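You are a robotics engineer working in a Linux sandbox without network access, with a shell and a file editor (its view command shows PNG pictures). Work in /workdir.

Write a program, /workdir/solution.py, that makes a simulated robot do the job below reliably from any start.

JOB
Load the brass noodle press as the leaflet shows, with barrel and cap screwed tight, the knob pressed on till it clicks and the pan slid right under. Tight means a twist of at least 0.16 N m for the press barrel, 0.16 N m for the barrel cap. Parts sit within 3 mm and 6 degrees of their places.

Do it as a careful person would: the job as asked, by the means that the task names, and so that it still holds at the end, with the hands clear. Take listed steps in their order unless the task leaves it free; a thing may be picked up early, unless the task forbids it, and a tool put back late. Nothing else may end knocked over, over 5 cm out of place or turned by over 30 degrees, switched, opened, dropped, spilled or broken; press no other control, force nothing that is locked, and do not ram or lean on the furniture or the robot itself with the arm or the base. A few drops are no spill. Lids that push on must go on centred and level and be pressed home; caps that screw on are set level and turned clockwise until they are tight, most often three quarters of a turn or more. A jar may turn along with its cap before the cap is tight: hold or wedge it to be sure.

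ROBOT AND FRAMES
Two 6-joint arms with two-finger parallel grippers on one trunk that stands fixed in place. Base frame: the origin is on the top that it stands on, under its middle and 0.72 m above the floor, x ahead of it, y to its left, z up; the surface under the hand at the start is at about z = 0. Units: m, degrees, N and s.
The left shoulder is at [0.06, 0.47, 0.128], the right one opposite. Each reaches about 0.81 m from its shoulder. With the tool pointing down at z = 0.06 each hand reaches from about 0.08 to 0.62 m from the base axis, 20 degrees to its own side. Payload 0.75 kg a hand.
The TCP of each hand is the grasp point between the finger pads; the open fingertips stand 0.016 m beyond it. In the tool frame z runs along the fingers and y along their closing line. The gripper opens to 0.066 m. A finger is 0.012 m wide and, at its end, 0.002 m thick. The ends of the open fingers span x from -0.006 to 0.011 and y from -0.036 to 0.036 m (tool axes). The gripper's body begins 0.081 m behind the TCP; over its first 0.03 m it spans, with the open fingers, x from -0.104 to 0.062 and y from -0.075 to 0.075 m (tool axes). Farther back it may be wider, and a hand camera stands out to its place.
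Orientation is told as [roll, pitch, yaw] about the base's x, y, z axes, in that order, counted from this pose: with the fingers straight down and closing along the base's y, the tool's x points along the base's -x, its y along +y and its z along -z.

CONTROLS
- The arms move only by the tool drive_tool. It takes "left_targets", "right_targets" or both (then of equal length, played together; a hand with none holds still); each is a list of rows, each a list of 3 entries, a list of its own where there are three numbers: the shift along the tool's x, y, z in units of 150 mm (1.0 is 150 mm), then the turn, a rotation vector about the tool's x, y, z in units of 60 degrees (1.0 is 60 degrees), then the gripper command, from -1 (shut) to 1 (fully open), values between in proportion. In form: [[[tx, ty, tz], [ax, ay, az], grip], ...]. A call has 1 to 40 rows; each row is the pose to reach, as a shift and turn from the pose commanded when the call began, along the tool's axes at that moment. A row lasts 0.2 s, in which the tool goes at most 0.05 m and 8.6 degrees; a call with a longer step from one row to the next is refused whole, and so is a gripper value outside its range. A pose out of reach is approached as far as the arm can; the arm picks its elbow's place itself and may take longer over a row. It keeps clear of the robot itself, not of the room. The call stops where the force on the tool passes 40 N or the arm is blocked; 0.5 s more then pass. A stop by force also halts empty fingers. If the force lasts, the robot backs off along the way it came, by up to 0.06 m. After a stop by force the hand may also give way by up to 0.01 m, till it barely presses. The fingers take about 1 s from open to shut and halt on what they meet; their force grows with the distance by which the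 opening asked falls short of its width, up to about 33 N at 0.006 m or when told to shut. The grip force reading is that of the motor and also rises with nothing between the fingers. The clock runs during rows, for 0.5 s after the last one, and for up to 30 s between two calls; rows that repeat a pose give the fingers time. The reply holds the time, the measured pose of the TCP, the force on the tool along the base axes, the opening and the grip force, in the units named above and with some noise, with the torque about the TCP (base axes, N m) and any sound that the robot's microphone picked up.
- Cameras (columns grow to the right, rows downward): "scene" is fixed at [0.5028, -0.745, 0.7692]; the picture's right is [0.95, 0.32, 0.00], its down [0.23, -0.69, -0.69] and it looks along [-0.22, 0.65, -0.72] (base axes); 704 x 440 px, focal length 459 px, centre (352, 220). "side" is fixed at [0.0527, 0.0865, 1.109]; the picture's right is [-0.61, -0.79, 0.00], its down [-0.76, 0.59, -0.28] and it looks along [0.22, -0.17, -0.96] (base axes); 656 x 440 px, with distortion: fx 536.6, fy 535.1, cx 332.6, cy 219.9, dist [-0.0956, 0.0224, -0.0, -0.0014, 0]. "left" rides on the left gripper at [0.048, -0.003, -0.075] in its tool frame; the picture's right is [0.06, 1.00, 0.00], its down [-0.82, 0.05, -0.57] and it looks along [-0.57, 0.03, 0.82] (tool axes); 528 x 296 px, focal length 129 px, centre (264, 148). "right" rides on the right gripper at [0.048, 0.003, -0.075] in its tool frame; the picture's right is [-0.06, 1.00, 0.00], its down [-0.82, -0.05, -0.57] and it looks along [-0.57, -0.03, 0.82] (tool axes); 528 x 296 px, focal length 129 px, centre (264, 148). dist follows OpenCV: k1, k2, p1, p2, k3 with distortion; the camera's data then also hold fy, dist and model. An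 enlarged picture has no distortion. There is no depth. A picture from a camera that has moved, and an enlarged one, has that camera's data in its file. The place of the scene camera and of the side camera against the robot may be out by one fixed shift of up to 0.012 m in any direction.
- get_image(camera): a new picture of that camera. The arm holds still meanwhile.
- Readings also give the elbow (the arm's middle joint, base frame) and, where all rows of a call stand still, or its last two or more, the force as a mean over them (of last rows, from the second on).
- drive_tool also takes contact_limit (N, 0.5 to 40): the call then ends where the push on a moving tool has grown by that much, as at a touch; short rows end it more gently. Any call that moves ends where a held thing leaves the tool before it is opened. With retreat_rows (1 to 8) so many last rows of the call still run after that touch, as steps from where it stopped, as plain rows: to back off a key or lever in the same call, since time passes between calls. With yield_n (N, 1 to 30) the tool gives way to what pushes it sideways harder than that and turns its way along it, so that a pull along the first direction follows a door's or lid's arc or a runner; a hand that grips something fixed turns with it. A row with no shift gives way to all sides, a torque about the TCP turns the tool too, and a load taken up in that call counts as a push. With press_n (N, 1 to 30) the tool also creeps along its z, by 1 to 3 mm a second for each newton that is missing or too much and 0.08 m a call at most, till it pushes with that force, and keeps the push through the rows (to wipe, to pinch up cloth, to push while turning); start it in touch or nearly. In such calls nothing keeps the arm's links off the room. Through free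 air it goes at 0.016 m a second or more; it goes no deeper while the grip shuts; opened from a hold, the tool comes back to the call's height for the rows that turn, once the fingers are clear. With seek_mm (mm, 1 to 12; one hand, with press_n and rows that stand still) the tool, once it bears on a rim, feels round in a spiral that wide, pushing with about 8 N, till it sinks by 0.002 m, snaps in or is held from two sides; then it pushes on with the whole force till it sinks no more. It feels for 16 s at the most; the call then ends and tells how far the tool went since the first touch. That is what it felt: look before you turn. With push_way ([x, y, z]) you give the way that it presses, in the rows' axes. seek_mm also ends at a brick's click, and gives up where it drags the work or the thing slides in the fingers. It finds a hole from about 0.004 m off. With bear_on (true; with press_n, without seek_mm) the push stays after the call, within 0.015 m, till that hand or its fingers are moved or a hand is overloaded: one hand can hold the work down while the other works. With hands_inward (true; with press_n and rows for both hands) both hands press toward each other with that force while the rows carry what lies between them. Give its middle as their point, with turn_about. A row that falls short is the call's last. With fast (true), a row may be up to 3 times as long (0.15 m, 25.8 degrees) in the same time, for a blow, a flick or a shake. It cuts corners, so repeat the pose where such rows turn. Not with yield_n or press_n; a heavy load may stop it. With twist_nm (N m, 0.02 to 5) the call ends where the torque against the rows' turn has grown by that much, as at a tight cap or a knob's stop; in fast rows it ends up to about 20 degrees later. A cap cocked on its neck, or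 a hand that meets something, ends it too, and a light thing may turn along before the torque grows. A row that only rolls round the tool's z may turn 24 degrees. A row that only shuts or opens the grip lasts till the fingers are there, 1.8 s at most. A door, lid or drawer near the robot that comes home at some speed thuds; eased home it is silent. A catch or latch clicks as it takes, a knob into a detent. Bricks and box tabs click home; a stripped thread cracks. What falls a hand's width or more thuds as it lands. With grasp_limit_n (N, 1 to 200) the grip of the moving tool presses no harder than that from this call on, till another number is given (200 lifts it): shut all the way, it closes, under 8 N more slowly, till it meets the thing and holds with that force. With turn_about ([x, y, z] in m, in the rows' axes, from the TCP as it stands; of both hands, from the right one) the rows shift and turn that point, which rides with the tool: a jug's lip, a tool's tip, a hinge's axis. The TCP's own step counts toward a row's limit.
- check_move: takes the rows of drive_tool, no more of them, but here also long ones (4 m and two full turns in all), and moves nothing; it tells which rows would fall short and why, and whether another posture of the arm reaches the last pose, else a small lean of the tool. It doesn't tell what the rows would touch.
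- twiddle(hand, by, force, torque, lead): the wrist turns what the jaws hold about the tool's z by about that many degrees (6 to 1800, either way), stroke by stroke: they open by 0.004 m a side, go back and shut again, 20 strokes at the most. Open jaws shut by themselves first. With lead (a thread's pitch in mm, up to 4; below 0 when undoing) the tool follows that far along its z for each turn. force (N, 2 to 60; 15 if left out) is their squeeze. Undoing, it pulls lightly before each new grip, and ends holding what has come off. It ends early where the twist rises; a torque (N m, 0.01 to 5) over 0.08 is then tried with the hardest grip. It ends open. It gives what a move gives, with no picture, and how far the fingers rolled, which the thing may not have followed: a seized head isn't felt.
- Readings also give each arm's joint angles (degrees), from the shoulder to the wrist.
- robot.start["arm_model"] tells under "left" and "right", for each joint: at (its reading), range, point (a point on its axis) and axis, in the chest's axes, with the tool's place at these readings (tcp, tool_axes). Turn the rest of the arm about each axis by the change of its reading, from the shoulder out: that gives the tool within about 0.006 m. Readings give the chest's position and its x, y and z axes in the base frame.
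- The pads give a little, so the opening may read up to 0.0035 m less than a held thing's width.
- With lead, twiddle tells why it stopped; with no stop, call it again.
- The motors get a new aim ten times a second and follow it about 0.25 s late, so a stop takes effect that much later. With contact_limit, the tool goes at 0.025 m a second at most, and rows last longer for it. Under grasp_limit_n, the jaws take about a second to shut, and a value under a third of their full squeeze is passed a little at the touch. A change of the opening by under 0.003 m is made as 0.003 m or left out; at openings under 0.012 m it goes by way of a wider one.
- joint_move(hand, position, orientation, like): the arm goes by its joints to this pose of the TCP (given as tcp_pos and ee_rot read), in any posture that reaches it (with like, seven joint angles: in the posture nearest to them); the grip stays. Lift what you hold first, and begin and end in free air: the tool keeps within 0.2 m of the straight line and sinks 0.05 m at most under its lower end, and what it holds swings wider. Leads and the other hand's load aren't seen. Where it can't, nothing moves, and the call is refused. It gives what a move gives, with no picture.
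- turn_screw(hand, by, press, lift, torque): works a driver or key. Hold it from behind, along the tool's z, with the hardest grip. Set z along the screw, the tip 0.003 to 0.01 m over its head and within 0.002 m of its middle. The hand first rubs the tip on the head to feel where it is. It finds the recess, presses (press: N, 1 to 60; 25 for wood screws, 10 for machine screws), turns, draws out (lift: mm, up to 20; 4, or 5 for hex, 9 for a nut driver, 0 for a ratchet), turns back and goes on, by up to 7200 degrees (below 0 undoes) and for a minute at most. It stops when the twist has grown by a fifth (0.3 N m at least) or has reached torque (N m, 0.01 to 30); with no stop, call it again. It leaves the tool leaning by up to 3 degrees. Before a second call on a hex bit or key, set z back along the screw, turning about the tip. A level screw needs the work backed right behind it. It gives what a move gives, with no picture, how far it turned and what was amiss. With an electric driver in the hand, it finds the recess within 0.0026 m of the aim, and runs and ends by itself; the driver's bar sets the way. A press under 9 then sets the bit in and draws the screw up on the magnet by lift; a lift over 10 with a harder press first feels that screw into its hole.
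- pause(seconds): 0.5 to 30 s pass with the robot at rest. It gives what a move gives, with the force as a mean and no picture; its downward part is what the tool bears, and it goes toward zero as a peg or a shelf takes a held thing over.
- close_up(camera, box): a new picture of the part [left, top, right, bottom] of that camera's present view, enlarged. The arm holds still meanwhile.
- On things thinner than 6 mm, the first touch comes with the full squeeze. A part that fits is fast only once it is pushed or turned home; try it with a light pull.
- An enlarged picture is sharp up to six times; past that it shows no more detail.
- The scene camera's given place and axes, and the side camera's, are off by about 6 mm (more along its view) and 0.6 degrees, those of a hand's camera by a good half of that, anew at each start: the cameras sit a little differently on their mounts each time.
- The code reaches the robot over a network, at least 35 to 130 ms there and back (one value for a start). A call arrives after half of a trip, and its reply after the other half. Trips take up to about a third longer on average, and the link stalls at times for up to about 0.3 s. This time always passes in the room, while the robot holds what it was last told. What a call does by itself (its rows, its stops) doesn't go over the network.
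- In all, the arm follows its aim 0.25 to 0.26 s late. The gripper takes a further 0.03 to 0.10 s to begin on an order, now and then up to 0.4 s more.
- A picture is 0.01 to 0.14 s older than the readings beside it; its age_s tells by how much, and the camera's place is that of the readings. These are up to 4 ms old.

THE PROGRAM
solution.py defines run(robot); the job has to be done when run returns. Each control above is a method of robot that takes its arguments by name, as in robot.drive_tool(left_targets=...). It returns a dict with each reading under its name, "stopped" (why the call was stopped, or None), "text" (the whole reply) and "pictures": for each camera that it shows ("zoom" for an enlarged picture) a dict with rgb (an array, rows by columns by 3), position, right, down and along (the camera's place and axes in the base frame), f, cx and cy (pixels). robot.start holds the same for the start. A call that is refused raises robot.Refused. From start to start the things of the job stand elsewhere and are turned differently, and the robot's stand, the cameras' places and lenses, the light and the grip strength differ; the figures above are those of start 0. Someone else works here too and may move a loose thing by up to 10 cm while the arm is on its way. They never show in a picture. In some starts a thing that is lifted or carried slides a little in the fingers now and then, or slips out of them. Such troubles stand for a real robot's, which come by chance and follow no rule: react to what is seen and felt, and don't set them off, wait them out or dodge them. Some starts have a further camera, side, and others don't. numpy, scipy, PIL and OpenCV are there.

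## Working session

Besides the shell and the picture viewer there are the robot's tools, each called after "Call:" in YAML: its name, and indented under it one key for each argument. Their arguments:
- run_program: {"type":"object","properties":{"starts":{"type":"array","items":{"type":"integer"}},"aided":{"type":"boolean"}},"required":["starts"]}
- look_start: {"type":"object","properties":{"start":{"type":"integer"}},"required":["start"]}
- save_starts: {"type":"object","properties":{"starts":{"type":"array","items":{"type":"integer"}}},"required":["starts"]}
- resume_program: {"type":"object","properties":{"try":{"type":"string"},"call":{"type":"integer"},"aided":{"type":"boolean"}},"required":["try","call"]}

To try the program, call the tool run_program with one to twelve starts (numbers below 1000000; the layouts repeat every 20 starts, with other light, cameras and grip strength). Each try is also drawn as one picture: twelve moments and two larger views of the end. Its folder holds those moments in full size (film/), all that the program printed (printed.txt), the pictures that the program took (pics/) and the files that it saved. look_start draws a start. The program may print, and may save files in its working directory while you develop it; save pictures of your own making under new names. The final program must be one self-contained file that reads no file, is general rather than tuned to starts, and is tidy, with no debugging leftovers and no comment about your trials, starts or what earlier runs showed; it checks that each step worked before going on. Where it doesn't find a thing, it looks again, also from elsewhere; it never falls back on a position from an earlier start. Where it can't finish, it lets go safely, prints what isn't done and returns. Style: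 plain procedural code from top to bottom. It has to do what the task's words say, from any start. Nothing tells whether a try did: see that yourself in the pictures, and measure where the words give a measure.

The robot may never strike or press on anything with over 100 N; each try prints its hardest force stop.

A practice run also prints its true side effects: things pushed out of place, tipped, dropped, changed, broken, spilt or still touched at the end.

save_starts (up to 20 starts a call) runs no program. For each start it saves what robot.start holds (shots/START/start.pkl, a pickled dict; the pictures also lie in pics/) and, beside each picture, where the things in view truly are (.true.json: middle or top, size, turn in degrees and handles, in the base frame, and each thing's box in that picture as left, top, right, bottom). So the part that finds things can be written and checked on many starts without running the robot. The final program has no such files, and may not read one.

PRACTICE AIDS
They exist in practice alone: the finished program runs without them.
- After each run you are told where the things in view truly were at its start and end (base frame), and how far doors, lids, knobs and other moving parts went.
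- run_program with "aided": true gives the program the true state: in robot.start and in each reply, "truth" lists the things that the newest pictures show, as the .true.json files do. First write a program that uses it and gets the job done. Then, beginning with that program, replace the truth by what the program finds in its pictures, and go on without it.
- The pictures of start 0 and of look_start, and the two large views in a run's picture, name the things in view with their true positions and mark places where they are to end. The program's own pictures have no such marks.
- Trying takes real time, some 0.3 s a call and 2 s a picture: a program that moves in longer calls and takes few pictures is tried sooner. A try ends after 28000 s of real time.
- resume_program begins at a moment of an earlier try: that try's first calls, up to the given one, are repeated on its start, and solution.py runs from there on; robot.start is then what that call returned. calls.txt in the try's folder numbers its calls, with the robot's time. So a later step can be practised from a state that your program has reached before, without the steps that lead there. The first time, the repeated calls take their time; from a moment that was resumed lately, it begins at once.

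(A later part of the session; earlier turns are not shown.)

```bash
cd /workdir && cat src/6_look.py src/7_find.py
```

```text
# ---------------------------------------------------------------- looking

RING = np.array([0, 0, 0.097])


def corners(name, pose, margin=0.0):
    """The corners of a box round a thing."""
    points = SHAPES[name]["faces"].reshape(-1, 3)
    spans = zip(points.min(0) - margin, points.max(0) + margin)
    return apply(pose, np.stack(np.meshgrid(*spans), -1).reshape(-1, 3))


def bodies(world, skip=()):
    """Shapes and poses of all things, the held ones too."""
    held = {arm["held"][0]: true_tool(arm) @ arm["held"][1] for arm in world["arms"].values() if arm["held"]}
    return [(SHAPES[name], pose) for name, pose in {**world["things"], **held}.items() if name not in skip]


def post(radius, low, high):
    return lathe([(0, low), (radius, low), (radius, high), (0, high)], ROBOT, 10)


def robot_covers(world, looking=None):
    """Rough bodies of the robot, but for the arm whose camera is looking."""
    covers = [(post(52, 0, 45), np.eye(4)), (post(36, 45, 98), np.eye(4)), (post(22, 0, 580), POLE),
              (block((-150, -90), (-70, 70), (660, 750), ROBOT), np.eye(4))]
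    for arm in world["arms"].values():
        joints = true_joints(arm)
        forearm, tool = links(arm, joints)
        upper_arm = shift(*arm["shoulder"]) @ turn(Z, joints[0]) @ turn(Y, joints[1])
        covers += [(post(*size), shift(*arm["shoulder"][:2], 0)) for size in [(112, 0, 22), (72, 0, 160)]]
        if arm is not looking:
            covers += [(post(42, 0, 320), upper_arm), (post(52, -70, 110), forearm), (post(32, 110, 320), forearm),
                       (post(58, -210, -65), tool), (block((-115, 0), (-30, 30), (-155, -90), ROBOT), tool),
                       (fingers(arm["opening"]), tool)]
    return covers


def enlarge(robot, camera, pose, points):
    """A new picture of the part of the camera's view that holds the points, or of all of it."""
    lens = view_of(robot.start["pictures"][camera], pose, np.float32(1))
    low, high = np.zeros(2), lens["size"]
    if points is not None:
        spots = np.clip(project(lens, points), low, high)
        size = lens["size"] * np.clip(np.max((np.ptp(spots, axis=0) + 8) / lens["size"]), 1 / 6, 1)
        low = np.clip((spots.min(0) + spots.max(0) - size) / 2, 0, lens["size"] - size)
        high = low + size
    return robot.close_up(camera=camera, box=[float(value) for value in (*low, *high)])["pictures"]["zoom"]


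def look(world, arm, points=None):
    """A view from the hand's camera, enlarged round the points."""
    camera = arm["camera"] @ arm["mount"]
    picture = enlarge(arm["robot"], arm["hand"], true_tool(arm) @ camera, points)
    read = joints_for(arm, told_pose(picture) @ inv(arm["camera"]))
    tool = tool_at(arm, read + arm["offsets"])
    covers = robot_covers(world, arm) + [(fingers(arm["opening"]), tool)]
    return dict(view_of(picture, tool @ camera, arm["cast"], covers), read=read, tool=tool)


def look_fixed(world, camera, points=None):
    """A view from a fixed camera, enlarged round the points."""
    pose, cast_of_camera = world["cameras"][camera]
    return view_of(enlarge(world["robot"], camera, pose, points), pose, cast_of_camera, robot_covers(world))


def viewpoint(world, arm, target, distance, heading=0.0, tilt=20 * DEG):
    """A free tool pose from which the camera has the target clear of the fingers.

    Distance, heading (counted from the arm's own direction) and tilt are kept as nearly as can be.
    """
    bearing = np.arctan2(*(target - arm["shoulder"])[[Y, X]])
    headings, tilts = np.mgrid[-120:121:15, 0:71:7].reshape(2, -1) * DEG
    for away in distance + np.array([0, 0.05, 0.1]):
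        sight = arm["camera"][:3, 3] + away * np.array([-np.sin(10 * DEG), 0, np.cos(10 * DEG)])
        poses = shift(*target) @ hand_pose(0, 0, 0, bearing + headings, tilts) @ shift(*-sight)
        joints = joints_for(arm, poses)
        good = (slack(arm, joints) > 3 * DEG) & (clearance(world, arm, joints, arm_balls(arm)) > 0.03)
        if good.any():
            return poses[good][np.argmin(np.hypot(headings - heading, 2 * (tilts - tilt))[good])]
    raise Setback(f"the {arm['hand']} arm has no place to look from")


def calibrate(world):
    """Finds the stand's place, the joints' offsets and the cameras' mounts that best explain all sightings."""
    arms, stand = list(world["arms"].values()), world["things"]["stand"]
    scales = np.r_[[1.2 * DEG] * 3, [3 * DEG] * 3, [3 * MM] * 3, [0.35 * DEG] * 3]

    def placed(values):
        return shift(*values[:2], 0) @ stand @ turn(Z, values[2])

    def misses(values):
        rows = [values[:3] / [0.03, 0.03, 0.2]]
        for arm, own in zip(arms, values[3:].reshape(-1, 12)):
            camera = arm["camera"] @ from_vector(own[6:])
            rows.append(own / scales)
            if arm["tips"] is not None:
                rows.append((apply(inv(camera), PAD) - arm["tips"]) / (0.5 * MM))
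            if arm["sightings"]:
                read, seen, weight = map(np.array, zip(*arm["sightings"]))
                errors = inv(placed(values) @ shift(*RING)) @ tool_at(arm, read + own[:6]) @ camera @ seen
                errors = np.c_[errors[:, :3, 3], Rotation.from_matrix(errors[:, :3, :3]).as_rotvec()]
                errors = np.einsum("nij,nj->ni", weight, errors)
                rows.append((errors / (1 + norm(errors)[:, None] ** 2 / 25) ** 0.25).ravel())
        return np.concatenate(rows)

    begin = np.concatenate([np.zeros(3)] + [np.r_[arm["offsets"], to_vector(arm["mount"])] for arm in arms])
    values = least_squares(misses, begin, x_scale=0.01, max_nfev=12).x
    for arm, own in zip(arms, values[3:].reshape(-1, 12)):
        arm["offsets"], arm["mount"] = own[:6], from_vector(own[6:])
    change = placed(values) @ inv(stand)
    world["things"] = {name: change @ pose for name, pose in world["things"].items()}
    world["cameras"] = {name: (change @ pose, gains) for name, (pose, gains) in world["cameras"].items()}


def fit_stand(world, view, rough=False):
    """Fits the stand to a view, whose camera may be centimetres off if rough."""
    stand, others = world["things"]["stand"], bodies(world, ["stand"])
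    if rough:
        stand = slide(view, SHAPES["stand"], stand, 0.08, open_part(view, others))[0]
    spread = np.array([0.01, 0.01, 0.01, 0.03, 0.03, 0.03]) * (3 if rough else 0.5)
    return fit([view], SHAPES["stand"], stand, spread, 0.02 if rough else 0.004, others, stand @ shift(*RING))


def sight_stand(world, arm, rough=False):
    """Looks at the stand and learns from it where the hand is. Tells whether it saw the stand."""
    view = look(world, arm, corners("stand", world["things"]["stand"], 0.04 if rough else 0.003))
    found = fit_stand(world, view, rough)
    if found["score"] < 0.5 or found["count"] < 60:
        return False
    doubt = np.linalg.inv(found["known"]) + np.diag([0.25 * MM] * 3 + [0.1 * DEG] * 3) ** 2
    weight = np.linalg.cholesky(np.linalg.inv(doubt)).T
    arm["sightings"].append((view["read"], inv(view["pose"]) @ found["pose"] @ shift(*RING), weight))
    calibrate(world)
    return True


def sight_fingers(world, arm):
    """Measures where the camera has the open fingers' pads."""
    tips = fingers(arm["opening"], FINGER[-2:], BLACK)
    view = look(world, arm, apply(true_tool(arm), [(0.012, y, -0.005) for y in (-0.046, 0.046)]))
    view["covers"] = [(fingers(arm["opening"], FINGER[:-1], BLACK), view["tool"])]
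    found = fit([view], tips, view["tool"], [0.004] * 3 + [0.003] * 3, 0.004, pivot=view["tool"] @ shift(*PAD))
    if found["score"] > 0.35:
        arm["tips"] = apply(inv(view["pose"]) @ found["pose"], PAD)


def find_stand(view):
    """The best fit of the stand to a view's patches of wood."""
    usable, best = open_part(view, []), dict(score=0.0)
    for place, width in patches(view, WOOD, usable, 0.06):
        for heading in (0, 20 * DEG, -20 * DEG) if width > 0.05 else ():
            pose, match = slide(view, SHAPES["stand"], shift(*place[:2], 0) @ turn(Z, heading), 0.1, usable)
            found = fit([view], SHAPES["stand"], pose, [0.03, 0.03, 0.02, 0.03, 0.03, 0.2], 0.02)
            if match > 0.3 and found["score"] > best["score"]:
                best = found
    return best


def register_camera(world, camera):
    """Corrects a fixed camera's pose by where it sees the stand."""
    stand, (pose, cast_of_camera) = world["things"]["stand"], world["cameras"][camera]
    view = look_fixed(world, camera, corners("stand", stand, 0.035))
    rough = slide(view, SHAPES["stand"], stand, 0.06, open_part(view, []))[0]
    found = fit([view], SHAPES["stand"], rough, [0.025] * 3 + [0.01] * 3, 0.015)
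    if found["score"] > 0.45:
        world["cameras"][camera] = stand @ inv(found["pose"]) @ pose, cast_of_camera


def get_bearings(world):
    """Finds the stand, and by it the true places of both hands and of all cameras."""
    arms = list(world["arms"].values())
    for arm in arms:
        reset_command(arm)
        park(world, arm)
    found = max((find_stand(look_fixed(world, camera)) for camera in world["cameras"]), key=lambda f: f["score"])
    for arm, x in [(arm, x) for x in (0.3, 0.18, 0.42) for arm in arms]:
        if found["score"] < 0.55:
            travel(world, arm, viewpoint(world, arm, np.array([x, 0, 0.05]), 0.4))
            found = find_stand(look(world, arm))
            park(world, arm)
    if found["score"] < 0.55:
        raise Setback("the stand is nowhere to be seen")
    world["things"]["stand"] = shift(*found["pose"][:2, 3], 0) @ turn(Z, heading_of(found["pose"]))
    for arm in arms:
        sight_fingers(world, arm)
        for distance, heading, tilt in [(0.36, 0, 25), (0.3, 60, 14), (0.25, 0, 0), (0.27, -50, 28), (0.22, 0, 42),
                                        (0.32, 30, 35), (0.32, -30, 7), (0.3, 0, 21)]:
            if len(arm["sightings"]) < 5:
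                target = apply(world["things"]["stand"], [0, 0, 0.06])
                travel(world, arm, viewpoint(world, arm, target, distance, heading * DEG, tilt * DEG))
                sight_stand(world, arm, rough=len(arm["sightings"]) < 3)
        if len(arm["sightings"]) < 3:
            raise Setback(f"the {arm['hand']} camera does not make out the stand")
        park(world, arm)
    for camera in world["cameras"]:
        register_camera(world, camera)


def new_world(robot):
    cameras = {name: (told_pose(picture), colour_cast(picture))
               for name, picture in robot.start["pictures"].items() if name not in SIDE}
    return dict(robot=robot, arms={hand: new_arm(robot, hand) for hand in SIDE}, cameras=cameras, things={},
                fitted=set())


# ---------------------------------------------------------------- finding things

ON_TABLE = np.array([0.01, 0.01, 0.0005, 0.003, 0.003, 0.3])
# Things of no telling colour are found by their level edges, at these heights.
RIMS = {"pan": (0.039,), "colander": (0.125,), "leaflet": (0.0, 0.264)}
# Heights of the level faces on which a part may lie.
FLOORS = {"saucer": (0.006,), "stand": (0.014, 0.09)}
CELL, FIRST_CELL, CELLS = 0.0025, np.array([-0.2, -0.75]), (460, 600)
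# Places (x, y, heading, tilt) from which the left hand overlooks the table; the right one mirrors them.
LOOKOUTS = [[(0.3, 0.32, 90, 0), (0.3, 0.22, 90, 24)],
            [(0.15, 0.2, 30, 0), (0.38, 0.15, 120, 10)],
            [(0.2, 0.4, 0, 15), (0.2, 0.12, 60, 20)]]
PARTS = ["die cup", "dough", "barrel", "piston", "cap", "knob", "pan"]


def edge_field(views, masks, height):
    """The views' edges laid on a level plane, as a map of cosine and sine of twice their direction."""
    cells = np.stack(np.meshgrid(*map(np.arange, CELLS)), -1) * CELL + FIRST_CELL
    total, count = 0, 1.0
    for view, mask in zip(views, masks):
        near = apply(inv(view["pose"]), np.dstack([cells, np.full(cells.shape[:2], height)]))
        spots = pixels(view, near)
        seen = np.uint8(np.all((spots > 0) & (spots < view["size"]), -1) & (near[..., Z] > 0.03)) * sample(mask, spots)
        seen = cv2.erode(seen, np.ones((3, 3), np.uint8))
        light = sample(cv2.GaussianBlur(np.log(view["rgb"][..., 2] + 20), (0, 0), 1), spots)
        dy, dx = np.gradient(light)
        total = total + np.dstack([dx * dx - dy * dy, 2 * dx * dy]) * (seen / (dx * dx + dy * dy + 0.06 ** 2))[..., None]
        count = count + seen
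    return cv2.GaussianBlur(np.float32(total / count[..., None]), (0, 0), 1.2)


def rim_guesses(views, masks, name):
    """The poses at which most of a thing's level edges lie on the views' edges."""
    body, lean = SHAPES[name], LEANS[name][0]
    fields, found = [edge_field(views, masks, height) for height in RIMS[name]], []
    for heading in {"pan": range(0, 360, 6), "leaflet": range(-24, 25, 2)}.get(name, [0]):
        edges = apply(at_rest(name, (0, 0), lean, heading * DEG), body["edges"][body["sharp"]])
        half, votes = int(abs(edges[..., :2]).max() / CELL) + 2, 0
        for field, height in zip(fields, RIMS[name]):
            stencil = np.zeros((2 * half + 1, 2 * half + 1, 2), np.float32)
            for ends in edges[np.all(abs(edges[..., Z] - height) < 0.002, 1)][..., :2]:
                twice = 2 * np.arctan2(*(ends[1] - ends[0])[::-1])
                if norm(ends[1] - ends[0]) > 0.004:
                    cv2.line(stencil, *np.round(ends / CELL + half).astype(int).tolist(), (-np.cos(twice), -np.sin(twice)))
            votes = votes + sum(cv2.filter2D(field[..., k], -1, stencil[..., k], borderType=cv2.BORDER_CONSTANT)
                                for k in range(2)) / np.sum(stencil ** 2) / len(fields)
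        for _ in range(2):
            _, vote, _, cell = cv2.minMaxLoc(votes)
            found.append((at_rest(name, np.array(cell) * CELL + FIRST_CELL, lean, heading * DEG), vote))
            cv2.circle(votes, cell, 16, 0, -1)
    return found


def floor_at(world, place):
    """The height of the face that a part over a place lies on."""
    return max([0.0] + [floor for name in FLOORS if name in world["things"] for floor in FLOORS[name]
                        if distance_to([*place[:2], floor], name, world["things"][name]) < 0.001])


def paint_guesses(world, views, masks, name, leans, floors):
    """Poses at which a thing would match patches of its paint, from the views that show each patch best."""
    body, groups, found = SHAPES[name], [], []
    size = norm(np.ptp(body["faces"], axis=(0, 1)))
    paint, height = body["paint"][0], apply(at_rest(name, (0, 0), leans[0]), middle_of(name))[Z]
    if name == "piston":
        paint, height = WHITE, 0.01
    seen = [(norm(place - view["pose"][:3, 3]) / view["f"], k, place, floor)
            for k, view in enumerate(views) for floor in floors
            for place, width in patches(view, paint, masks[k], floor + height)
            if 0.18 < width / size < 0.9 and floor_at(world, place) == floor]
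    for _, k, place, floor in sorted(seen, key=lambda entry: entry[0]):
        near = [group for group in groups if norm(group[0][1] - place) < 0.3 * size and group[0][2] == floor]
        if near:
            near[0].append((k, place, floor))
        else:
            groups.append([(k, place, floor)])
    for k, place, floor in [entry for group in groups for entry in group[:2]]:
        for lean in leans:
            slid = [slide(views[k], body, at_rest(name, place, lean, heading * DEG, floor), 0.3 * size, masks[k])
                    for heading in range(0, 360, 30 if lean % 180 else 360)]
            found += sorted(slid, key=lambda entry: -entry[1])[:3]
    return found


def alike(name, one, other):
    """Tells whether two poses of a thing are nearly the same."""
    points = np.array([(0, 0, 0), 2 * middle_of(name)] + [(-0.1, 0, 0)] * (name == "pan"))
    return norm(apply(one, points) - apply(other, points)).max() < 0.2 * norm(np.ptp(SHAPES[name]["faces"], axis=(0, 1)))


def search(world, views, name, leans, support="saucer"):
    """The fit of a thing that the views bear out best, with its merit (1 at best).

    With the saucer as the support it looks on the table too.
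    """
    body, others = SHAPES[name], bodies(world, [name, "saucer"])
    hiding = bodies(world, [name] if name == "piston" and support == "saucer" else [name, support])
    if support == "stand":
        hiding.append((post(24, 90, 97), world["things"]["stand"]))
    masks = [open_part(view, hiding) for view in views]
    floors = FLOORS[support] + (0.0,) * (support == "saucer")
    guesses = rim_guesses(views, masks, name) if name in RIMS else paint_guesses(world, views, masks, name, leans, floors)
    best, tried = dict(merit=0.0), []
    for pose, match in sorted(guesses, key=lambda guess: -guess[1]):
        if len(tried) == 3 + 3 * len(leans) or match < 0.05 or any(alike(name, pose, other) for other in tried):
            continue
        tried.append(pose)
        showing = [k for k, view in enumerate(views) if paint_match(view, body, pose, 0, masks[k])[2] > 0.25]
        if showing:
            found = fit([views[k] for k in showing], body, pose, ON_TABLE, 0.03 if name == "leaflet" else 0.008, others)
            if name not in RIMS:
                matches = [paint_match(views[k], body, found["pose"], 0.003, masks[k]) for k in showing]
                match = sum(table.max() for table, _, _ in matches) / (sum(share for _, _, share in matches) + 0.2)
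            found["match"] = match
            found["merit"] = 0.5 * (match + found["score"]) - 0.04 * (abs(lean_of(pose) / DEG - leans[0]) > 10)
            best = max(best, found, key=lambda entry: entry["merit"])
    return best


def overview(world, step):
    """Views of the whole table from the fixed cameras and from both hands; each step looks from other places."""
    views = [look_fixed(world, camera, tile) for camera in world["cameras"] for tile in
             [None] + [[(x, y + side, 0) for x in (0, 0.6) for side in (-0.27, 0.27)] for y in (-0.25, 0.25)]]
    for hand, arm in world["arms"].items():
        for x, y, heading, tilt in LOOKOUTS[step % len(LOOKOUTS)]:
            try:
                travel(world, arm, hand_pose(x, y * SIDE[hand], 0.3, -heading * DEG * SIDE[hand], tilt * DEG))
            except Setback:
                continue
            views += [look(world, arm, apply(true_tool(arm), [(u, v * k, 0.225) for u in (0.11, -0.12) for v in (-0.06, 0.33)]))
                      for k in (-1, 1)]
        park(world, arm)
    return views


def survey(world, names, fallen=False):
    """Finds the named things. For a missing part it looks again from elsewhere.

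    A part that is missing or may have fallen is sought at any lean, and on the stand too.
    """
    for name in names:
        world["things"].pop(name, None)
    views = []
    for step in range(len(LOOKOUTS)):
        views += overview(world, step)
        for name in [name for name in names if name not in world["things"]]:
            anyhow = (fallen or step > 0) and name not in RIMS and name in PARTS
            leans = LEANS[name] if anyhow or name == "dough" else LEANS[name][:1]
            found = max((search(world, views, name, leans, support) for support in list(FLOORS)[:1 + anyhow]),
                        key=lambda entry: entry["merit"])
            if found["merit"] > 0.34:
                world["things"][name] = found["pose"]
        if all(name in world["things"] for name in names if name in PARTS):
            return
```

```bash
cd /workdir && cat src/8_handle.py
```

```text
# ---------------------------------------------------------------- planning grips

# For each part: height of the pads on its axis, its width there, and the grip's force.
GRIPS = {"die cup": (0.016, 0.038, 200), "dough": (0.034, 0.03, 3), "barrel": (0.055, 0.0458, 200),
         "piston": (0.072, 0.0098, 200), "cap": (0.012, 0.0556, 200), "knob": (0.022, 0.042, 200),
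         "pan": (0.026, 0.014, 200)}
TILTS, SPINS = np.arange(-90, 91, 7.5) * DEG, np.arange(0, 360, 15) * DEG


def grips(name):
    """Tool poses in a part's frame, by kind and spin. The spins of one kind hold a round part alike."""
    if name == "pan":
        flips = turn(Z, np.array([0, np.pi]))[:, None]
        return (hand_pose(-0.065, 0, GRIPS[name][0], 0, TILTS[9:21]) @ flips @ shift(*-PAD)).reshape(-1, 1, 4, 4)
    return hand_pose(0, 0, GRIPS[name][0], SPINS[None], TILTS[:, None]) @ shift(*-PAD)


def open_width(name):
    return min(GRIPS[name][1] + (0.02 if name == "pan" else 0.03), OPEN)


def effort(world, arm, name, poses, choices):
    """How awkward each of the grips is for taking a part through the poses; inf where it cannot."""
    tools = np.array([pose @ choices for pose in poses])
    joints = joints_for(arm, tools)
    room, tilt = slack(arm, joints).min(0), lean_of(tools[0] @ DOWN)
    good = (room > 1 * DEG) & (np.abs(np.diff(joints, axis=0)).max((0, -1)) < 60 * DEG) & (tilt < 80 * DEG)
    gaps = np.zeros(room.shape)
    if good.any():
        gaps[good] = clearance(world, arm, joints[:, good].reshape(-1, 6), hand_balls(open_width(name)),
                               [name]).reshape(len(tools), -1).min(0)
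    cost = (ramp(room, 15 * DEG, 0) ** 2 + 2 * ramp(joints[..., 2].min(0), 70 * DEG, 17 * DEG) ** 2
            + 2 * ramp(gaps, 0.025, 0) ** 2 + tilt ** 2 + 3 * abs(tools[0, ..., Z, Y])
            + 0.1 * abs(joints[0, ..., 3]) + 0.1 * abs(joints[0, ..., 5]))
    return np.where(good & (gaps > 0.002), cost, np.inf)


def best_grip(world, arm, name, poses, choices):
    costs = effort(world, arm, name, poses, choices)
    if not np.isfinite(costs.min()):
        raise Setback(f"the {arm['hand']} hand has no grip for the {name}")
    return choices[np.unravel_index(np.argmin(costs), costs.shape)]


def lifting(pose):
    return [pose, raised(pose, 0.05)]


def efforts(world, name, poses):
    """The least effort for each arm and kind of grip."""
    return np.array([effort(world, arm, name, poses, grips(name)).min(1) for arm in world["arms"].values()])


def rest_places(world, name, lean):
    """Poses on the table with room for a part and a hand, the handiest first."""
    spots = np.stack(np.meshgrid(np.arange(0.08, 0.46, 0.02), np.arange(-0.4, 0.41, 0.02), [0.0]), -1).reshape(-1, 3)
    others = obstacles(world, [name])
    gaps = np.min([distance_to(spots, *thing) for thing in others], 0)
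    chosen = []
    for k in np.argsort(0.15 * abs(spots[:, Y]) + 0.1 * abs(spots[:, X] - 0.22) - np.minimum(gaps, 0.11)):
        if gaps[k] > 0.04 and all(norm(spots[k] - spot) > 0.08 for spot in chosen):
            chosen.append(spots[k])
    headings = range(0, 360, 45 if lean or name == "pan" else 360)
    places = [at_rest(name, spot, lean, heading * DEG) for spot in chosen[:7] for heading in headings]
    points = skin(name, 0.012)
    return [place for place in places if min(distance_to(apply(place, points), *thing).min() for thing in others) > 0.02]


def plan(world, name, way):
    """Chooses arm and kind of grip to take a part along a way.

    Where no single grip does that well, it also gives a place to put the part down in between.
    """
    pose = world["things"][name]
    first, last = efforts(world, name, lifting(pose)), efforts(world, name, way)
    costs, rest = first + last, None
    least, floor = costs.min(), first.min() + last.min()
    for lean in (0, *[lean for lean in LEANS[name] if abs(lean - 90) < 30 and lean_of(pose) > 45 * DEG]):
        for place in rest_places(world, name, lean) if least > floor + 3 else ():
            between = efforts(world, name, lifting(place))
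            total = (first + between).min() + (between + last).min() + 1
            if total < least:
                least, costs, rest = total, first + between, place
    if not np.isfinite(least):
        raise Setback(f"no hand can take the {name} from where it is")
    which, kind = np.unravel_index(np.argmin(costs), costs.shape)
    return list(world["arms"].values())[which], kind, rest


# ---------------------------------------------------------------- taking and leaving

def refit(world, arm, name, reach):
    """Looks at a part and corrects its pose, which may be off by reach."""
    body, pose, others = SHAPES[name], world["things"][name], bodies(world, [name])
    view = look(world, arm, corners(name, pose, 1.5 * reach))
    if reach > 0.005 and name != "pan":
        pose = slide(view, body, pose, reach, open_part(view, bodies(world, [name, "saucer"])))[0]
    found = fit([view], body, pose, [reach, reach, 0.001, 0.008, 0.008, 0.15], 0.5 * reach, others)
    if found["score"] < 0.4:
        raise Setback(f"the {name} is not where it was")
    world["things"][name] = found["pose"]


def load_shape(arm):
    """The held part's body. The dough is as thin as the fingers have squeezed it."""
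    name, pose = arm["held"]
    thin = min(arm["opening"] / GRIPS[name][1], 1) if name == "dough" else 1
    return moved(SHAPES[name], inv(pose) @ np.diag([1, thin, 1, 1]) @ pose)


def fit_load(world, arm, views, tool):
    """Measures how the held part sits in the fingers. Where the views do not show it, the last measure stands."""
    name, pose = arm["held"]
    body, others, best = load_shape(arm), bodies(world, [name]), dict(score=0.0)
    for size in (1, 3):
        if best["score"] < 0.6:
            spread = [0.002 * size, 0.001, 0.002 * size, 0.012, 0.04 * size, 0.02]
            found = fit(views, body, tool @ pose, spread, 0.003 * size, others, tool @ shift(*PAD))
            best = found if found["score"] > best["score"] + 0.05 else best
    if best["score"] > 0.35:
        arm["held"] = name, inv(tool) @ best["pose"]


def see_load(world, arm):
    name, pose = arm["held"]
    view = look(world, arm, corners(name, true_tool(arm) @ pose, 0.008))
    fit_load(world, arm, [view], view["tool"])


def reach_round(world, arm, name, grip):
    """Brings the open fingers down on both sides of a part, looking at it on the way."""
    things = world["things"]
    tool = things[name] @ grip
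    above = corners(name, things[name])[:, Z].max() - apply(tool, PAD)[Z] + 0.02
    arm["asked"] = open_width(name)
    travel(world, arm, raised(tool, above + 0.015))
    for height, reach in [(above, 0.005), (0.008, 0.004)]:
        refit(world, arm, name, reach)
        creep(arm, raised(things[name] @ grip, height), PAD, step=0.004, give=0.012)
    refit(world, arm, name, 0.003)
    if creep(arm, things[name] @ grip, PAD) > (0.007 if name == "pan" else 0.003):
        raise Setback(f"the fingers do not get round the {name}")


def grasp(world, arm, name):
    """Shuts the fingers on a part and checks its width."""
    _, width, force = GRIPS[name]
    pose = inv(true_tool(arm)) @ world["things"][name]
    set_grip(arm, 0, force)
    if not width - (0.009 if name == "dough" else 0.005) < arm["opening"] < width + 0.003:
        raise Setback(f"the fingers missed the {name}")
    gripped = [-0.065 * (name == "pan"), 0, GRIPS[name][0]]
    arm["held"], arm["gripped"] = (name, shift(0, -apply(pose, gripped)[Y], 0) @ pose), arm["opening"]
    del world["things"][name]


def lift(world, arm):
    """Lifts the held part straight up until it is clear of everything."""
    name, pose = arm["held"]
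    points = apply(true_tool(arm) @ pose, skin(name, 0.012))
    for height in (0.04, 0.06, 0.08):
        if min(distance_to(points + [0, 0, height], *thing).min() for thing in obstacles(world)) > 0.007:
            break
    go_straight(arm, raised(true_tool(arm), height), 0.01)


def take(world, arm, name, kind):
    """Grips a part and lifts it."""
    things = world["things"]
    tool = things[name] @ best_grip(world, arm, name, lifting(things[name]), grips(name)[kind])
    bearing = np.arctan2(*(tool[:3, 3] - arm["shoulder"])[[Y, X]])
    heading = (heading_of(tool @ DOWN) - bearing + np.pi) % (2 * np.pi) - np.pi
    arm["asked"] = OPEN
    travel(world, arm, viewpoint(world, arm, apply(things[name], middle_of(name)), 0.22, heading, lean_of(tool @ DOWN)))
    refit(world, arm, name, 0.02)
    reach_round(world, arm, name, best_grip(world, arm, name, lifting(things[name]), grips(name)[kind]))
    grasp(world, arm, name)
    lift(world, arm)
    see_load(world, arm)


def release(world, arm):
    name, pose = arm["held"]
    world["things"][name], arm["held"] = true_tool(arm) @ pose, None
    set_grip(arm, open_width(name))


def let_go(world, arm):
    """Opens the fingers and lifts them off the part."""
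    release(world, arm)
    go_straight(arm, raised(true_tool(arm), 0.035), 0.01)


def holds(arm):
    """The tool's poses in the held part's frame; a round part may be spun."""
    name, pose = arm["held"]
    return turn(Z, np.zeros(1) if name == "pan" else SPINS) @ inv(pose)


def carry(world, arm, way):
    """Brings the held part to the last pose of a way, spun so that the arm can go the rest of it."""
    travel(world, arm, way[-1] @ best_grip(world, arm, arm["held"][0], way, holds(arm)))


def tool_for(arm, pose, tool):
    """The tool pose that gives the held part a pose, a round part spun as it is at the given tool pose."""
    name, held = arm["held"]
    return pose @ turn(Z, 0 if name == "pan" else heading_of(levelled(inv(pose) @ tool @ held))) @ inv(held)


def put_down(world, arm, place):
    name = arm["held"][0]
    carry(world, arm, lifting(place))
    see_load(world, arm)
    goal = tool_for(arm, place, true_tool(arm))
    go_straight(arm, raised(goal, 0.012), 0.01)
    creep(arm, raised(goal, -0.001 if name == "dough" else -0.005), PAD)
    let_go(world, arm)
    pose = world["things"][name]
    world["things"][name] = raised(pose, place[Z, 3] - pose[Z, 3])


def fetch(world, name, way):
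    """Gets a part into a hand that can take it along the way, and brings it to the way's last pose."""
    for _ in range(4):
        for arm in world["arms"].values():
            if arm["held"] and np.isfinite(effort(world, arm, name, way, holds(arm)).min()):
                carry(world, arm, way)
                return arm
            if arm["held"]:
                put_aside(world, arm)
        if name == "dough":
            ends = [world["things"][name] @ end for end in (np.eye(4), shift(*2 * middle_of(name)) @ DOWN)]
            world["things"][name] = min(ends, key=lambda end: (efforts(world, name, lifting(end))
                                                               + efforts(world, name, way)).min() + lean_of(end))
        arm, kind, rest = plan(world, name, way)
        park(world, other_arm(world, arm))
        take(world, arm, name, kind)
        if rest is not None:
            put_down(world, arm, rest)
    raise Setback(f"no grip brings the {name} to the press")


def put_aside(world, arm):
    """Puts the held part down on a free spot of the table."""
    name = arm["held"][0]
    for place in [place for lean in LEANS[name] for place in rest_places(world, name, lean)]:
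        if np.isfinite(effort(world, arm, name, lifting(place), holds(arm)).min()):
            return put_down(world, arm, place)
    raise Setback(f"there is no place to put the {name} down")
```

```bash
cd /workdir && cat src/9_job.py
```

```text
# ---------------------------------------------------------------- fitting parts together

# Heights of a part's foot over the table: where it must be centred, where it comes to rest, where it ends.
HEIGHTS = {"die cup": (0.097, 0.09, 0.09), "dough": (0.107, 0.0932, 0.0932), "barrel": (0.099, 0.096, 0.09),
           "piston": (0.17, 0.138, 0.138), "cap": (0.17, 0.1668, 0.1608), "knob": (0.226, 0.2156, 0.2134)}
ROD_TIP, CAP_HOLE, CAP_TOP, PITCH = 0.088, 0.0115, 0.0164, 0.002


def press_so_far(world):
    """The stand and the parts fitted to it, as one body in the stand's frame."""
    things = world["things"]
    return join(SHAPES["stand"], *[moved(SHAPES[name], inv(things["stand"]) @ things[name]) for name in world["fitted"]])


def views_of_work(world, arm, points, cameras=None):
    """Views of points at the press, each camera set right by the press's outline. The hand's comes first."""
    stand, press = world["things"]["stand"], press_so_far(world)
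    others = bodies(world, ["stand", *world["fitted"]])
    views = []
    for camera in [None, *(world["cameras"] if cameras is None else cameras)]:
        view = look(world, arm, points) if camera is None else look_fixed(world, camera, points)
        found = fit([view], press, stand, [0.002] * 3 + [0.006] * 3, 0.003, others, shift(*np.mean(points, 0)))
        view["sure"] = found["score"] > 0.35 and found["count"] > 25
        view["error"] = stand @ inv(found["pose"]) if view["sure"] else np.eye(4)
        view["pose"] = view["error"] @ view["pose"]
        view["covers"] = [(body, view["error"] @ pose) for body, pose in view["covers"]]
        if camera is None or view["sure"]:
            views.append(view)
    return views


def hand_error(world, arm, name):
    """Where the hand truly is against where its joints tell, as seen on a part at the press."""
    return views_of_work(world, arm, corners(name, world["things"][name], 0.04), [])[0]["error"]


def aim(world, arm, pose):
    """Looks at the held part and the press together; returns the tool pose that would give the part a pose."""
    name, held = arm["held"]
    points = np.concatenate([corners(name, true_tool(arm) @ held, 0.01), corners(name, pose, 0.025)])
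    own, *fixed = views_of_work(world, arm, points)
    error = own["error"]
    fit_load(world, arm, [own, *fixed] if own["sure"] else [own], error @ true_tool(arm))
    if fixed and not own["sure"]:
        told = true_tool(arm) @ arm["held"][1]
        found = fit(fixed, load_shape(arm), told, [0.004, 0.004, 0.002] + [0.01] * 3, 0.005, bodies(world, [name]))
        error = found["pose"] @ inv(told) if found["score"] > 0.35 else error
    return inv(error) @ tool_for(arm, pose, error @ true_tool(arm))


def height_over(arm, goal):
    """How far the held part's foot is above where the goal would have it."""
    return ((true_tool(arm) - goal) @ arm["held"][1])[Z, 3]


def enter(world, arm, gate, depth, short):
    """Centres the held part over a gate and lowers it by depth beyond; it may stay short of that by so much."""
    name = arm["held"][0]
    for _ in range(4):
        goal = aim(world, arm, gate)
        go_straight(arm, raised(goal, 0.012), 0.008)
        creep(arm, raised(goal, 0.006), arm["held"][1][:3, 3], step=0.003)
        goal = aim(world, arm, gate)
        creep(arm, raised(goal, -depth), arm["held"][1][:3, 3], depth)
        goal = aim(world, arm, gate)
        if height_over(arm, goal) < short - depth:
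            return
        go_straight(arm, raised(goal, 0.02), 0.008)
    raise Setback(f"the {name} does not go into its place")


def on_axis(world, height):
    return raised(world["things"]["stand"], height)


def rod_tip(world):
    return shift(*apply(world["things"]["piston"], [0, 0, ROD_TIP]))


def nearest_arm(world):
    return min(world["arms"].values(), key=lambda arm: norm(arm["shoulder"] - world["things"]["stand"][:3, 3]))


def inspect(world, arm, name, guesses):
    """Measures where a part at the press is, and tells whether it shows. The first guess has the benefit of the doubt."""
    views = views_of_work(world, arm, corners(name, guesses[0], 0.025))
    spread = [0.003, 0.003, 0.0005, 0.003, 0.003, 0.03] if name == "pan" else [0.003, 0.003, 0.004, 0.06, 0.06, 0.03]
    fits = [fit(views, SHAPES[name], pose, spread, 0.004, bodies(world, [name])) for pose in guesses]
    found = max(fits, key=lambda entry: entry["score"] + 0.08 * (entry is fits[0]))
    if found["score"] > 0.35:
        world["things"][name] = found["pose"]
    return found["score"] > 0.35


def place_at_press(world, name):
    """A part's foot in the stand's frame."""
    return (inv(world["things"]["stand"]) @ world["things"][name])[:3, 3]


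def is_seated(world, name, highest):
    """Tells whether a part stands on the press's axis, at most so high."""
    place = place_at_press(world, name)
    return (norm(place[:2]) < 0.0035 and HEIGHTS[name][2] - 0.004 < place[Z] < highest
            and lean_of(world["things"][name]) < 6 * DEG)


def check_seat(world, arm, name, height, play):
    shows = inspect(world, arm, name, [on_axis(world, height), world["things"][name]])
    if not shows or not is_seated(world, name, height + play):
        raise Setback(f"the {name} does not seem to sit in its place")


def put_in(world, name):
    """Brings a part to the press, lowers it into its place and lets go."""
    gate, rest, _ = HEIGHTS[name]
    if is_seated(world, name, rest + 0.004):
        return
    top = {"barrel": HEIGHTS["piston"][1], "cap": HEIGHTS["knob"][0]}.get(name, gate)
    arm = fetch(world, name, [on_axis(world, rest), on_axis(world, top + 0.022)])
    if name == "barrel":
        enter(world, arm, on_axis(world, top - 0.008), 0.008, 0.005)
    if name == "cap":
        enter(world, arm, raised(rod_tip(world), -CAP_HOLE), 0.012, 0.006)
    if name in ("dough", "piston"):
        enter(world, arm, on_axis(world, gate), gate - rest - 0.002, 0.003)
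    else:
        enter(world, arm, on_axis(world, gate), gate - rest + 0.002, 0.004)
    let_go(world, arm)
    check_seat(world, arm, name, rest, 0.004)


def screw(world, name):
    """Turns a part that rests on its thread clockwise, stroke by stroke, until it is tight."""
    _, rest, end = HEIGHTS[name]
    axis, arm = world["things"]["stand"][:3, 3], nearest_arm(world)
    bearing = np.arctan2(*(axis - arm["shoulder"])[[Y, X]])
    top, grip = 2 * middle_of(name)[Z], {"barrel": 0.054, "cap": 0.007}[name]
    park(world, other_arm(world, arm))
    arm["asked"] = OPEN
    travel(world, arm, hand_pose(*axis[:2], rest + top + 0.03, bearing, 15 * DEG))
    back = inv(hand_error(world, arm, name))
    go_straight(arm, back @ hand_pose(*axis[:2], rest + grip + 0.01, bearing), 0.01)
    twist, firm, turned = 0.0, 0.0, 0.0
    for stroke in range(7):
        roll(arm, -160 * DEG - arm["command"][5])
        height = max(rest - 0.0017 * stroke, end) + grip
        goal = back @ hand_pose(*axis[:2], height, heading_of(true_tool(arm) @ DOWN))
        go_straight(arm, raised(goal, 0.007), 0.01)
        creep(arm, goal, np.zeros(3), step=0.003)
        set_grip(arm, 0)
        while arm["command"][5] < 150 * DEG and twist < 0.45 and firm < 40 * DEG:
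            step = 15 * DEG if twist < 0.18 else 3 * DEG
            twist, turned = roll(arm, step), turned + step
            firm = firm + step if twist > 0.27 else 0.0
        set_grip(arm, OPEN)
        if twist >= 0.45 or firm >= 40 * DEG:
            break
    roll(arm, -arm["command"][5])
    go_straight(arm, back @ hand_pose(*axis[:2], rest + top + 0.04, bearing, 15 * DEG), 0.01)
    if twist < 0.27:
        raise Setback(f"the {name} does not get tight")
    if turned < 0.85 * (rest - end) / PITCH * 2 * np.pi:
        check_seat(world, arm, name, end, 0.0025)
    world["things"][name] = on_axis(world, end)


def hold_rod(world, arm):
    """Grips the piston's rod with the fingers lying on the cap, so that a push on the rod spares the dough."""
    cap = world["things"]["cap"]
    choices = hand_pose(0, 0, CAP_TOP + 0.009, SPINS, np.array([[-75], [-67.5], [75]]) * DEG) @ shift(*-PAD)
    without_rod = dict(world, things={name: pose for name, pose in world["things"].items() if name != "piston"})
    tool = cap @ best_grip(without_rod, arm, "cap", [cap, raised(cap, 0.005)], choices)
    arm["asked"] = open_width("piston")
    travel(world, arm, raised(tool @ shift(0, 0, -0.07), 0.005))
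    for distance in (0.03, 0):
        back = inv(hand_error(world, arm, "cap"))
        close_in(arm, raised(back @ tool @ shift(0, 0, -distance), 0.003))
    go_straight(arm, raised(back @ tool, -0.009), 0.005, free=False)
    set_grip(arm, 0)
    if abs(arm["opening"] + 0.001 - GRIPS["piston"][1]) > 0.003:
        raise Setback("the fingers missed the rod")


def leave_rod(arm):
    relax(arm)
    set_grip(arm, open_width("piston"))
    go_straight(arm, raised(true_tool(arm), 0.005), 0.005, free=False)
    go_straight(arm, true_tool(arm) @ shift(0, 0, -0.06), 0.012)


def press_knob(world, name):
    """Sets the knob on the rod and presses it until it clicks, while the other hand holds the rod."""
    gate, rest, end = HEIGHTS[name]
    tip = rod_tip(world)
    arm = fetch(world, name, [raised(tip, end - gate), raised(tip, 0.022)])
    holder = other_arm(world, arm)
    enter(world, arm, tip, gate - rest - 0.002, 0.003)
    hold_rod(world, holder)
    joints, begin = true_joints(arm), true_tool(arm)
    for force in range(14, 64, 4):
        reply = push(arm, joints, np.array([0, 0, -force]))
        if any(sound in str(reply.get("heard")) for sound in ("snap", "click")):
            break
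        if force == 62 or reply["stopped"] or (begin - true_tool(arm))[Z, 3] > 0.012:
            raise Setback("the knob did not click")
    relax(arm)
    release(world, arm)
    world["things"][name] = raised(tip, end - gate)
    world["fitted"].add(name)
    go_straight(arm, raised(true_tool(arm), 0.035), 0.01)
    leave_rod(holder)
    park(world, holder)


# The pan's x in the stand's frame: where it may first be let go, where again, and at the back stop.
PAN_STOPS = [-0.0597, -0.0277, -0.0037]


def pan_track(world, first=-np.inf, last=PAN_STOPS[-1]):
    """Poses of the pan from in front of the stand up to the back stop, or a stretch of them.

    The track swerves where the robot's pole is in the way.
    """
    stand, rim = world["things"]["stand"], skin("pan", 0.004)
    rim = rim[rim[:, Z] > 0.036] * [1, 1, 0.5]
    track, side, yaw = [], 0, 0
    for x in np.arange(PAN_STOPS[-1], max(first - 0.006, -0.15), -0.008):
        sides, yaws = np.mgrid[side - 10:side + 11, yaw - 6:yaw + 7].reshape(2, -1)
        poses = stand @ shift(x, sides * MM, 0.014) @ turn(Z, yaws * DEG)
        legs = distance_to(apply(poses, rim), "stand", stand).min(1)
        pole = distance_to(apply(poses, rim), "pole foot", np.eye(4)).min(1)
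        cost = np.maximum(1 - legs / 0.003, 0) ** 2 + np.maximum(1 - pole / 0.012, 0) ** 2
        k = np.argmin(cost + 0.002 * abs(sides) + 0.004 * abs(yaws))
        track, side, yaw = [poses[k]] * int(x < last + 0.001) + track, sides[k], yaws[k]
        if distance_to(apply(raised(poses[k], 0.045), rim), "stand", stand).min() > 0.009:
            break
    return track


def guide(world, arm, track, play=0.002):
    """Leads the held pan through poses, keeping it within play of them, as far as it will go.

    Returns the true joint angles at the beginning and at each pose that it has reached.
    """
    error, trail = aim(world, arm, track[0]) @ arm["held"][1] @ inv(track[0]), [true_joints(arm)]
    for pose in track:
        for _ in range(5):
            make_up(arm, error @ pose @ inv(arm["held"][1]))
            off = (inv(error @ pose) @ true_tool(arm) @ arm["held"][1])[:3, 3]
            if (off[X] > -0.002 and abs(off[Y]) < play) or norm(arm["force"]) > 18:
                break
        if off[X] < -0.004 or norm(arm["force"]) > 18:
            relax(arm)
            break
        trail.append(true_joints(arm))
    return trail


def enter_pan(world):
    """Carries the pan to the stand and brings its front half in between the legs. Returns the arm."""
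    *track, last = pan_track(world, last=PAN_STOPS[0])
    track = [raised(pose, 0.01) for pose in [*track, last]] + [raised(last, 0.002)]
    arm = fetch(world, "pan", [*track[::-1], raised(track[0], 0.025)])
    close_in(arm, raised(aim(world, arm, track[0]), 0.008))
    for side in (0, -0.004, 0.004):
        trial = [pose @ shift(0, side * ramp(k, len(track) - 2, 3), 0) for k, pose in enumerate(track)]
        close_in(arm, aim(world, arm, trial[0]))
        trail = guide(world, arm, trial)
        if len(trail) >= len(trial):
            return arm
        follow(arm, trail[::-1], 0.01, free=False)
    raise Setback("the pan jams between the legs")


def take_handle(world, track):
    """Grips the handle of the pan that lies in the stand, in a way that suits the track ahead. Returns the arm."""
    choices = np.array([shift(-along, 0, 0.004) @ grips("pan") for along in (0, 0.01, 0.02)])
    way = [*track[::-1], raised(track[0], 0.05)]
    arm = min(world["arms"].values(), key=lambda arm: effort(world, arm, "pan", way, choices).min())
    park(world, other_arm(world, arm))
    reach_round(world, arm, "pan", best_grip(world, arm, "pan", way, choices))
    grasp(world, arm, "pan")
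    return arm


def pan_is_in(world, pose):
    """Tells whether a pan at this pose is in between the legs."""
    x, y, z = (inv(world["things"]["stand"]) @ pose)[:3, 3]
    return PAN_STOPS[0] - 0.015 < x < 0.02 and abs(y) < 0.015 and 0.008 < z < 0.03


def on_plate(world, pose):
    """The pose of a pan that has come down on the stand's plate."""
    return raised(levelled(pose), 0.014 - pose[Z, 3])


def slide_pan(world, name):
    """Slides the pan under the press, right up to the back stop."""
    seat = world["things"]["stand"] @ shift(PAN_STOPS[-1], 0, 0.014)
    arm, x = None, place_at_press(world, name)[X]
    if not pan_is_in(world, world["things"][name]):
        arm, x = enter_pan(world), PAN_STOPS[0]
    for stop in [stop for stop in PAN_STOPS[1:-1] if stop > x + 0.005] + PAN_STOPS[-1:]:
        track, x = pan_track(world, min(x, stop), stop), stop
        if arm is not None and not np.isfinite(effort(world, arm, name, track, holds(arm)).min()):
            let_go(world, arm)
        if arm is None or arm["held"] is None:
            arm = take_handle(world, track)
        guide(world, arm, track)
    guide(world, arm, [seat @ shift(0.002, 0, 0)], 0.0008)
    let_go(world, arm)
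    shows = inspect(world, arm, name, [on_plate(world, world["things"][name]), seat])
    x, y, _ = place_at_press(world, name)
    if not shows or np.hypot(min(x - PAN_STOPS[-1], 0), y) > 0.0022:
        raise Setback("the pan does not seem to be right under the press")


# ---------------------------------------------------------------- the job

def back_off(world, arm):
    """Brings a hand into free air. It lets go of a pan that is between the legs."""
    if arm["held"] and arm["held"][0] == "pan" and pan_is_in(world, true_tool(arm) @ arm["held"][1]):
        release(world, arm)
    if arm["held"]:
        lift(world, arm)
    else:
        set_grip(arm, max(arm["asked"], arm["opening"] + 0.025))
        go_straight(arm, raised(true_tool(arm), 0.01) @ shift(0, 0, -0.045), 0.01, free=False)
    reset_command(arm)


def clear_hands(world):
    """After a setback, frees the hands, puts down what they hold and parks them."""
    for arm in world["arms"].values():
        if has_lost(arm):
            name, pose = arm["held"]
            world["things"][name], arm["held"] = true_tool(arm) @ pose, None
    busy = [arm for arm in world["arms"].values() if arm["held"] or not is_parked(arm)]
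    for arm in busy:
        relax(arm)
    for arm in sorted(busy, key=lambda arm: arm["held"] is None):
        back_off(world, arm)
    for arm in sorted(busy, key=lambda arm: arm["held"] is not None):
        if arm["held"]:
            put_aside(world, arm)
        park(world, arm)


def find_again(world, name):
    """Finds out where a part is now: at the press if it was there last, else anywhere."""
    last, guesses = world["things"].get(name), []
    if last is not None and name == "pan" and pan_is_in(world, last):
        guesses = [on_plate(world, last)]
    if last is not None and name != "pan" and norm(place_at_press(world, name)[:2]) < 0.015:
        gate, rest, end = HEIGHTS[name]
        guesses = [on_axis(world, height) for height in (rest, end, gate)]
    arm = nearest_arm(world)
    for heading in (0, 45, -45) if guesses else ():
        travel(world, arm, viewpoint(world, arm, apply(guesses[0], middle_of(name)), 0.19, heading * DEG, 42 * DEG))
        if inspect(world, arm, name, guesses):
            return
    park(world, arm)
    survey(world, [name], fallen=True)
    if name not in world["things"]:
        raise Setback(f"the {name} is nowhere to be seen")


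STEPS = [("die cup", [put_in]), ("dough", [put_in]), ("barrel", [put_in, screw]), ("piston", [put_in]),
         ("cap", [put_in, screw]), ("knob", [press_knob]), ("pan", [slide_pan])]


def fit_part(world, name, actions):
    """Does one step of the leaflet, trying again after setbacks."""
    for attempt in range(7):
        try:
            if attempt > 0:
                clear_hands(world)
            if name not in world["fitted"]:
                if attempt > 0 or name not in world["things"]:
                    find_again(world, name)
                for action in actions:
                    action(world, name)
            world["fitted"].add(name)
            return
        except (Setback, world["robot"].Refused) as trouble:
            print(f"Setback: {trouble}.")
    raise Setback(f"the {name} could not be fitted")


def run(robot):
    world = new_world(robot)
    try:
        get_bearings(world)
        survey(world, ["leaflet", "colander", "barrel", "cap", "die cup", "knob", "saucer", "dough", "pan", "piston"])
        for name, actions in STEPS:
            fit_part(world, name, actions)
        for arm in world["arms"].values():
            park(world, arm)
        print("The press is loaded.")
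        return
    except (Setback, robot.Refused) as trouble:
        print(f"Stopping: {trouble}. Not fitted:", ", ".join(name for name in PARTS if name not in world["fitted"]))
    for _ in range(3):
        try:
            return clear_hands(world)
        except (Setback, robot.Refused) as trouble:
            print(f"The hands are not clear: {trouble}.")
```

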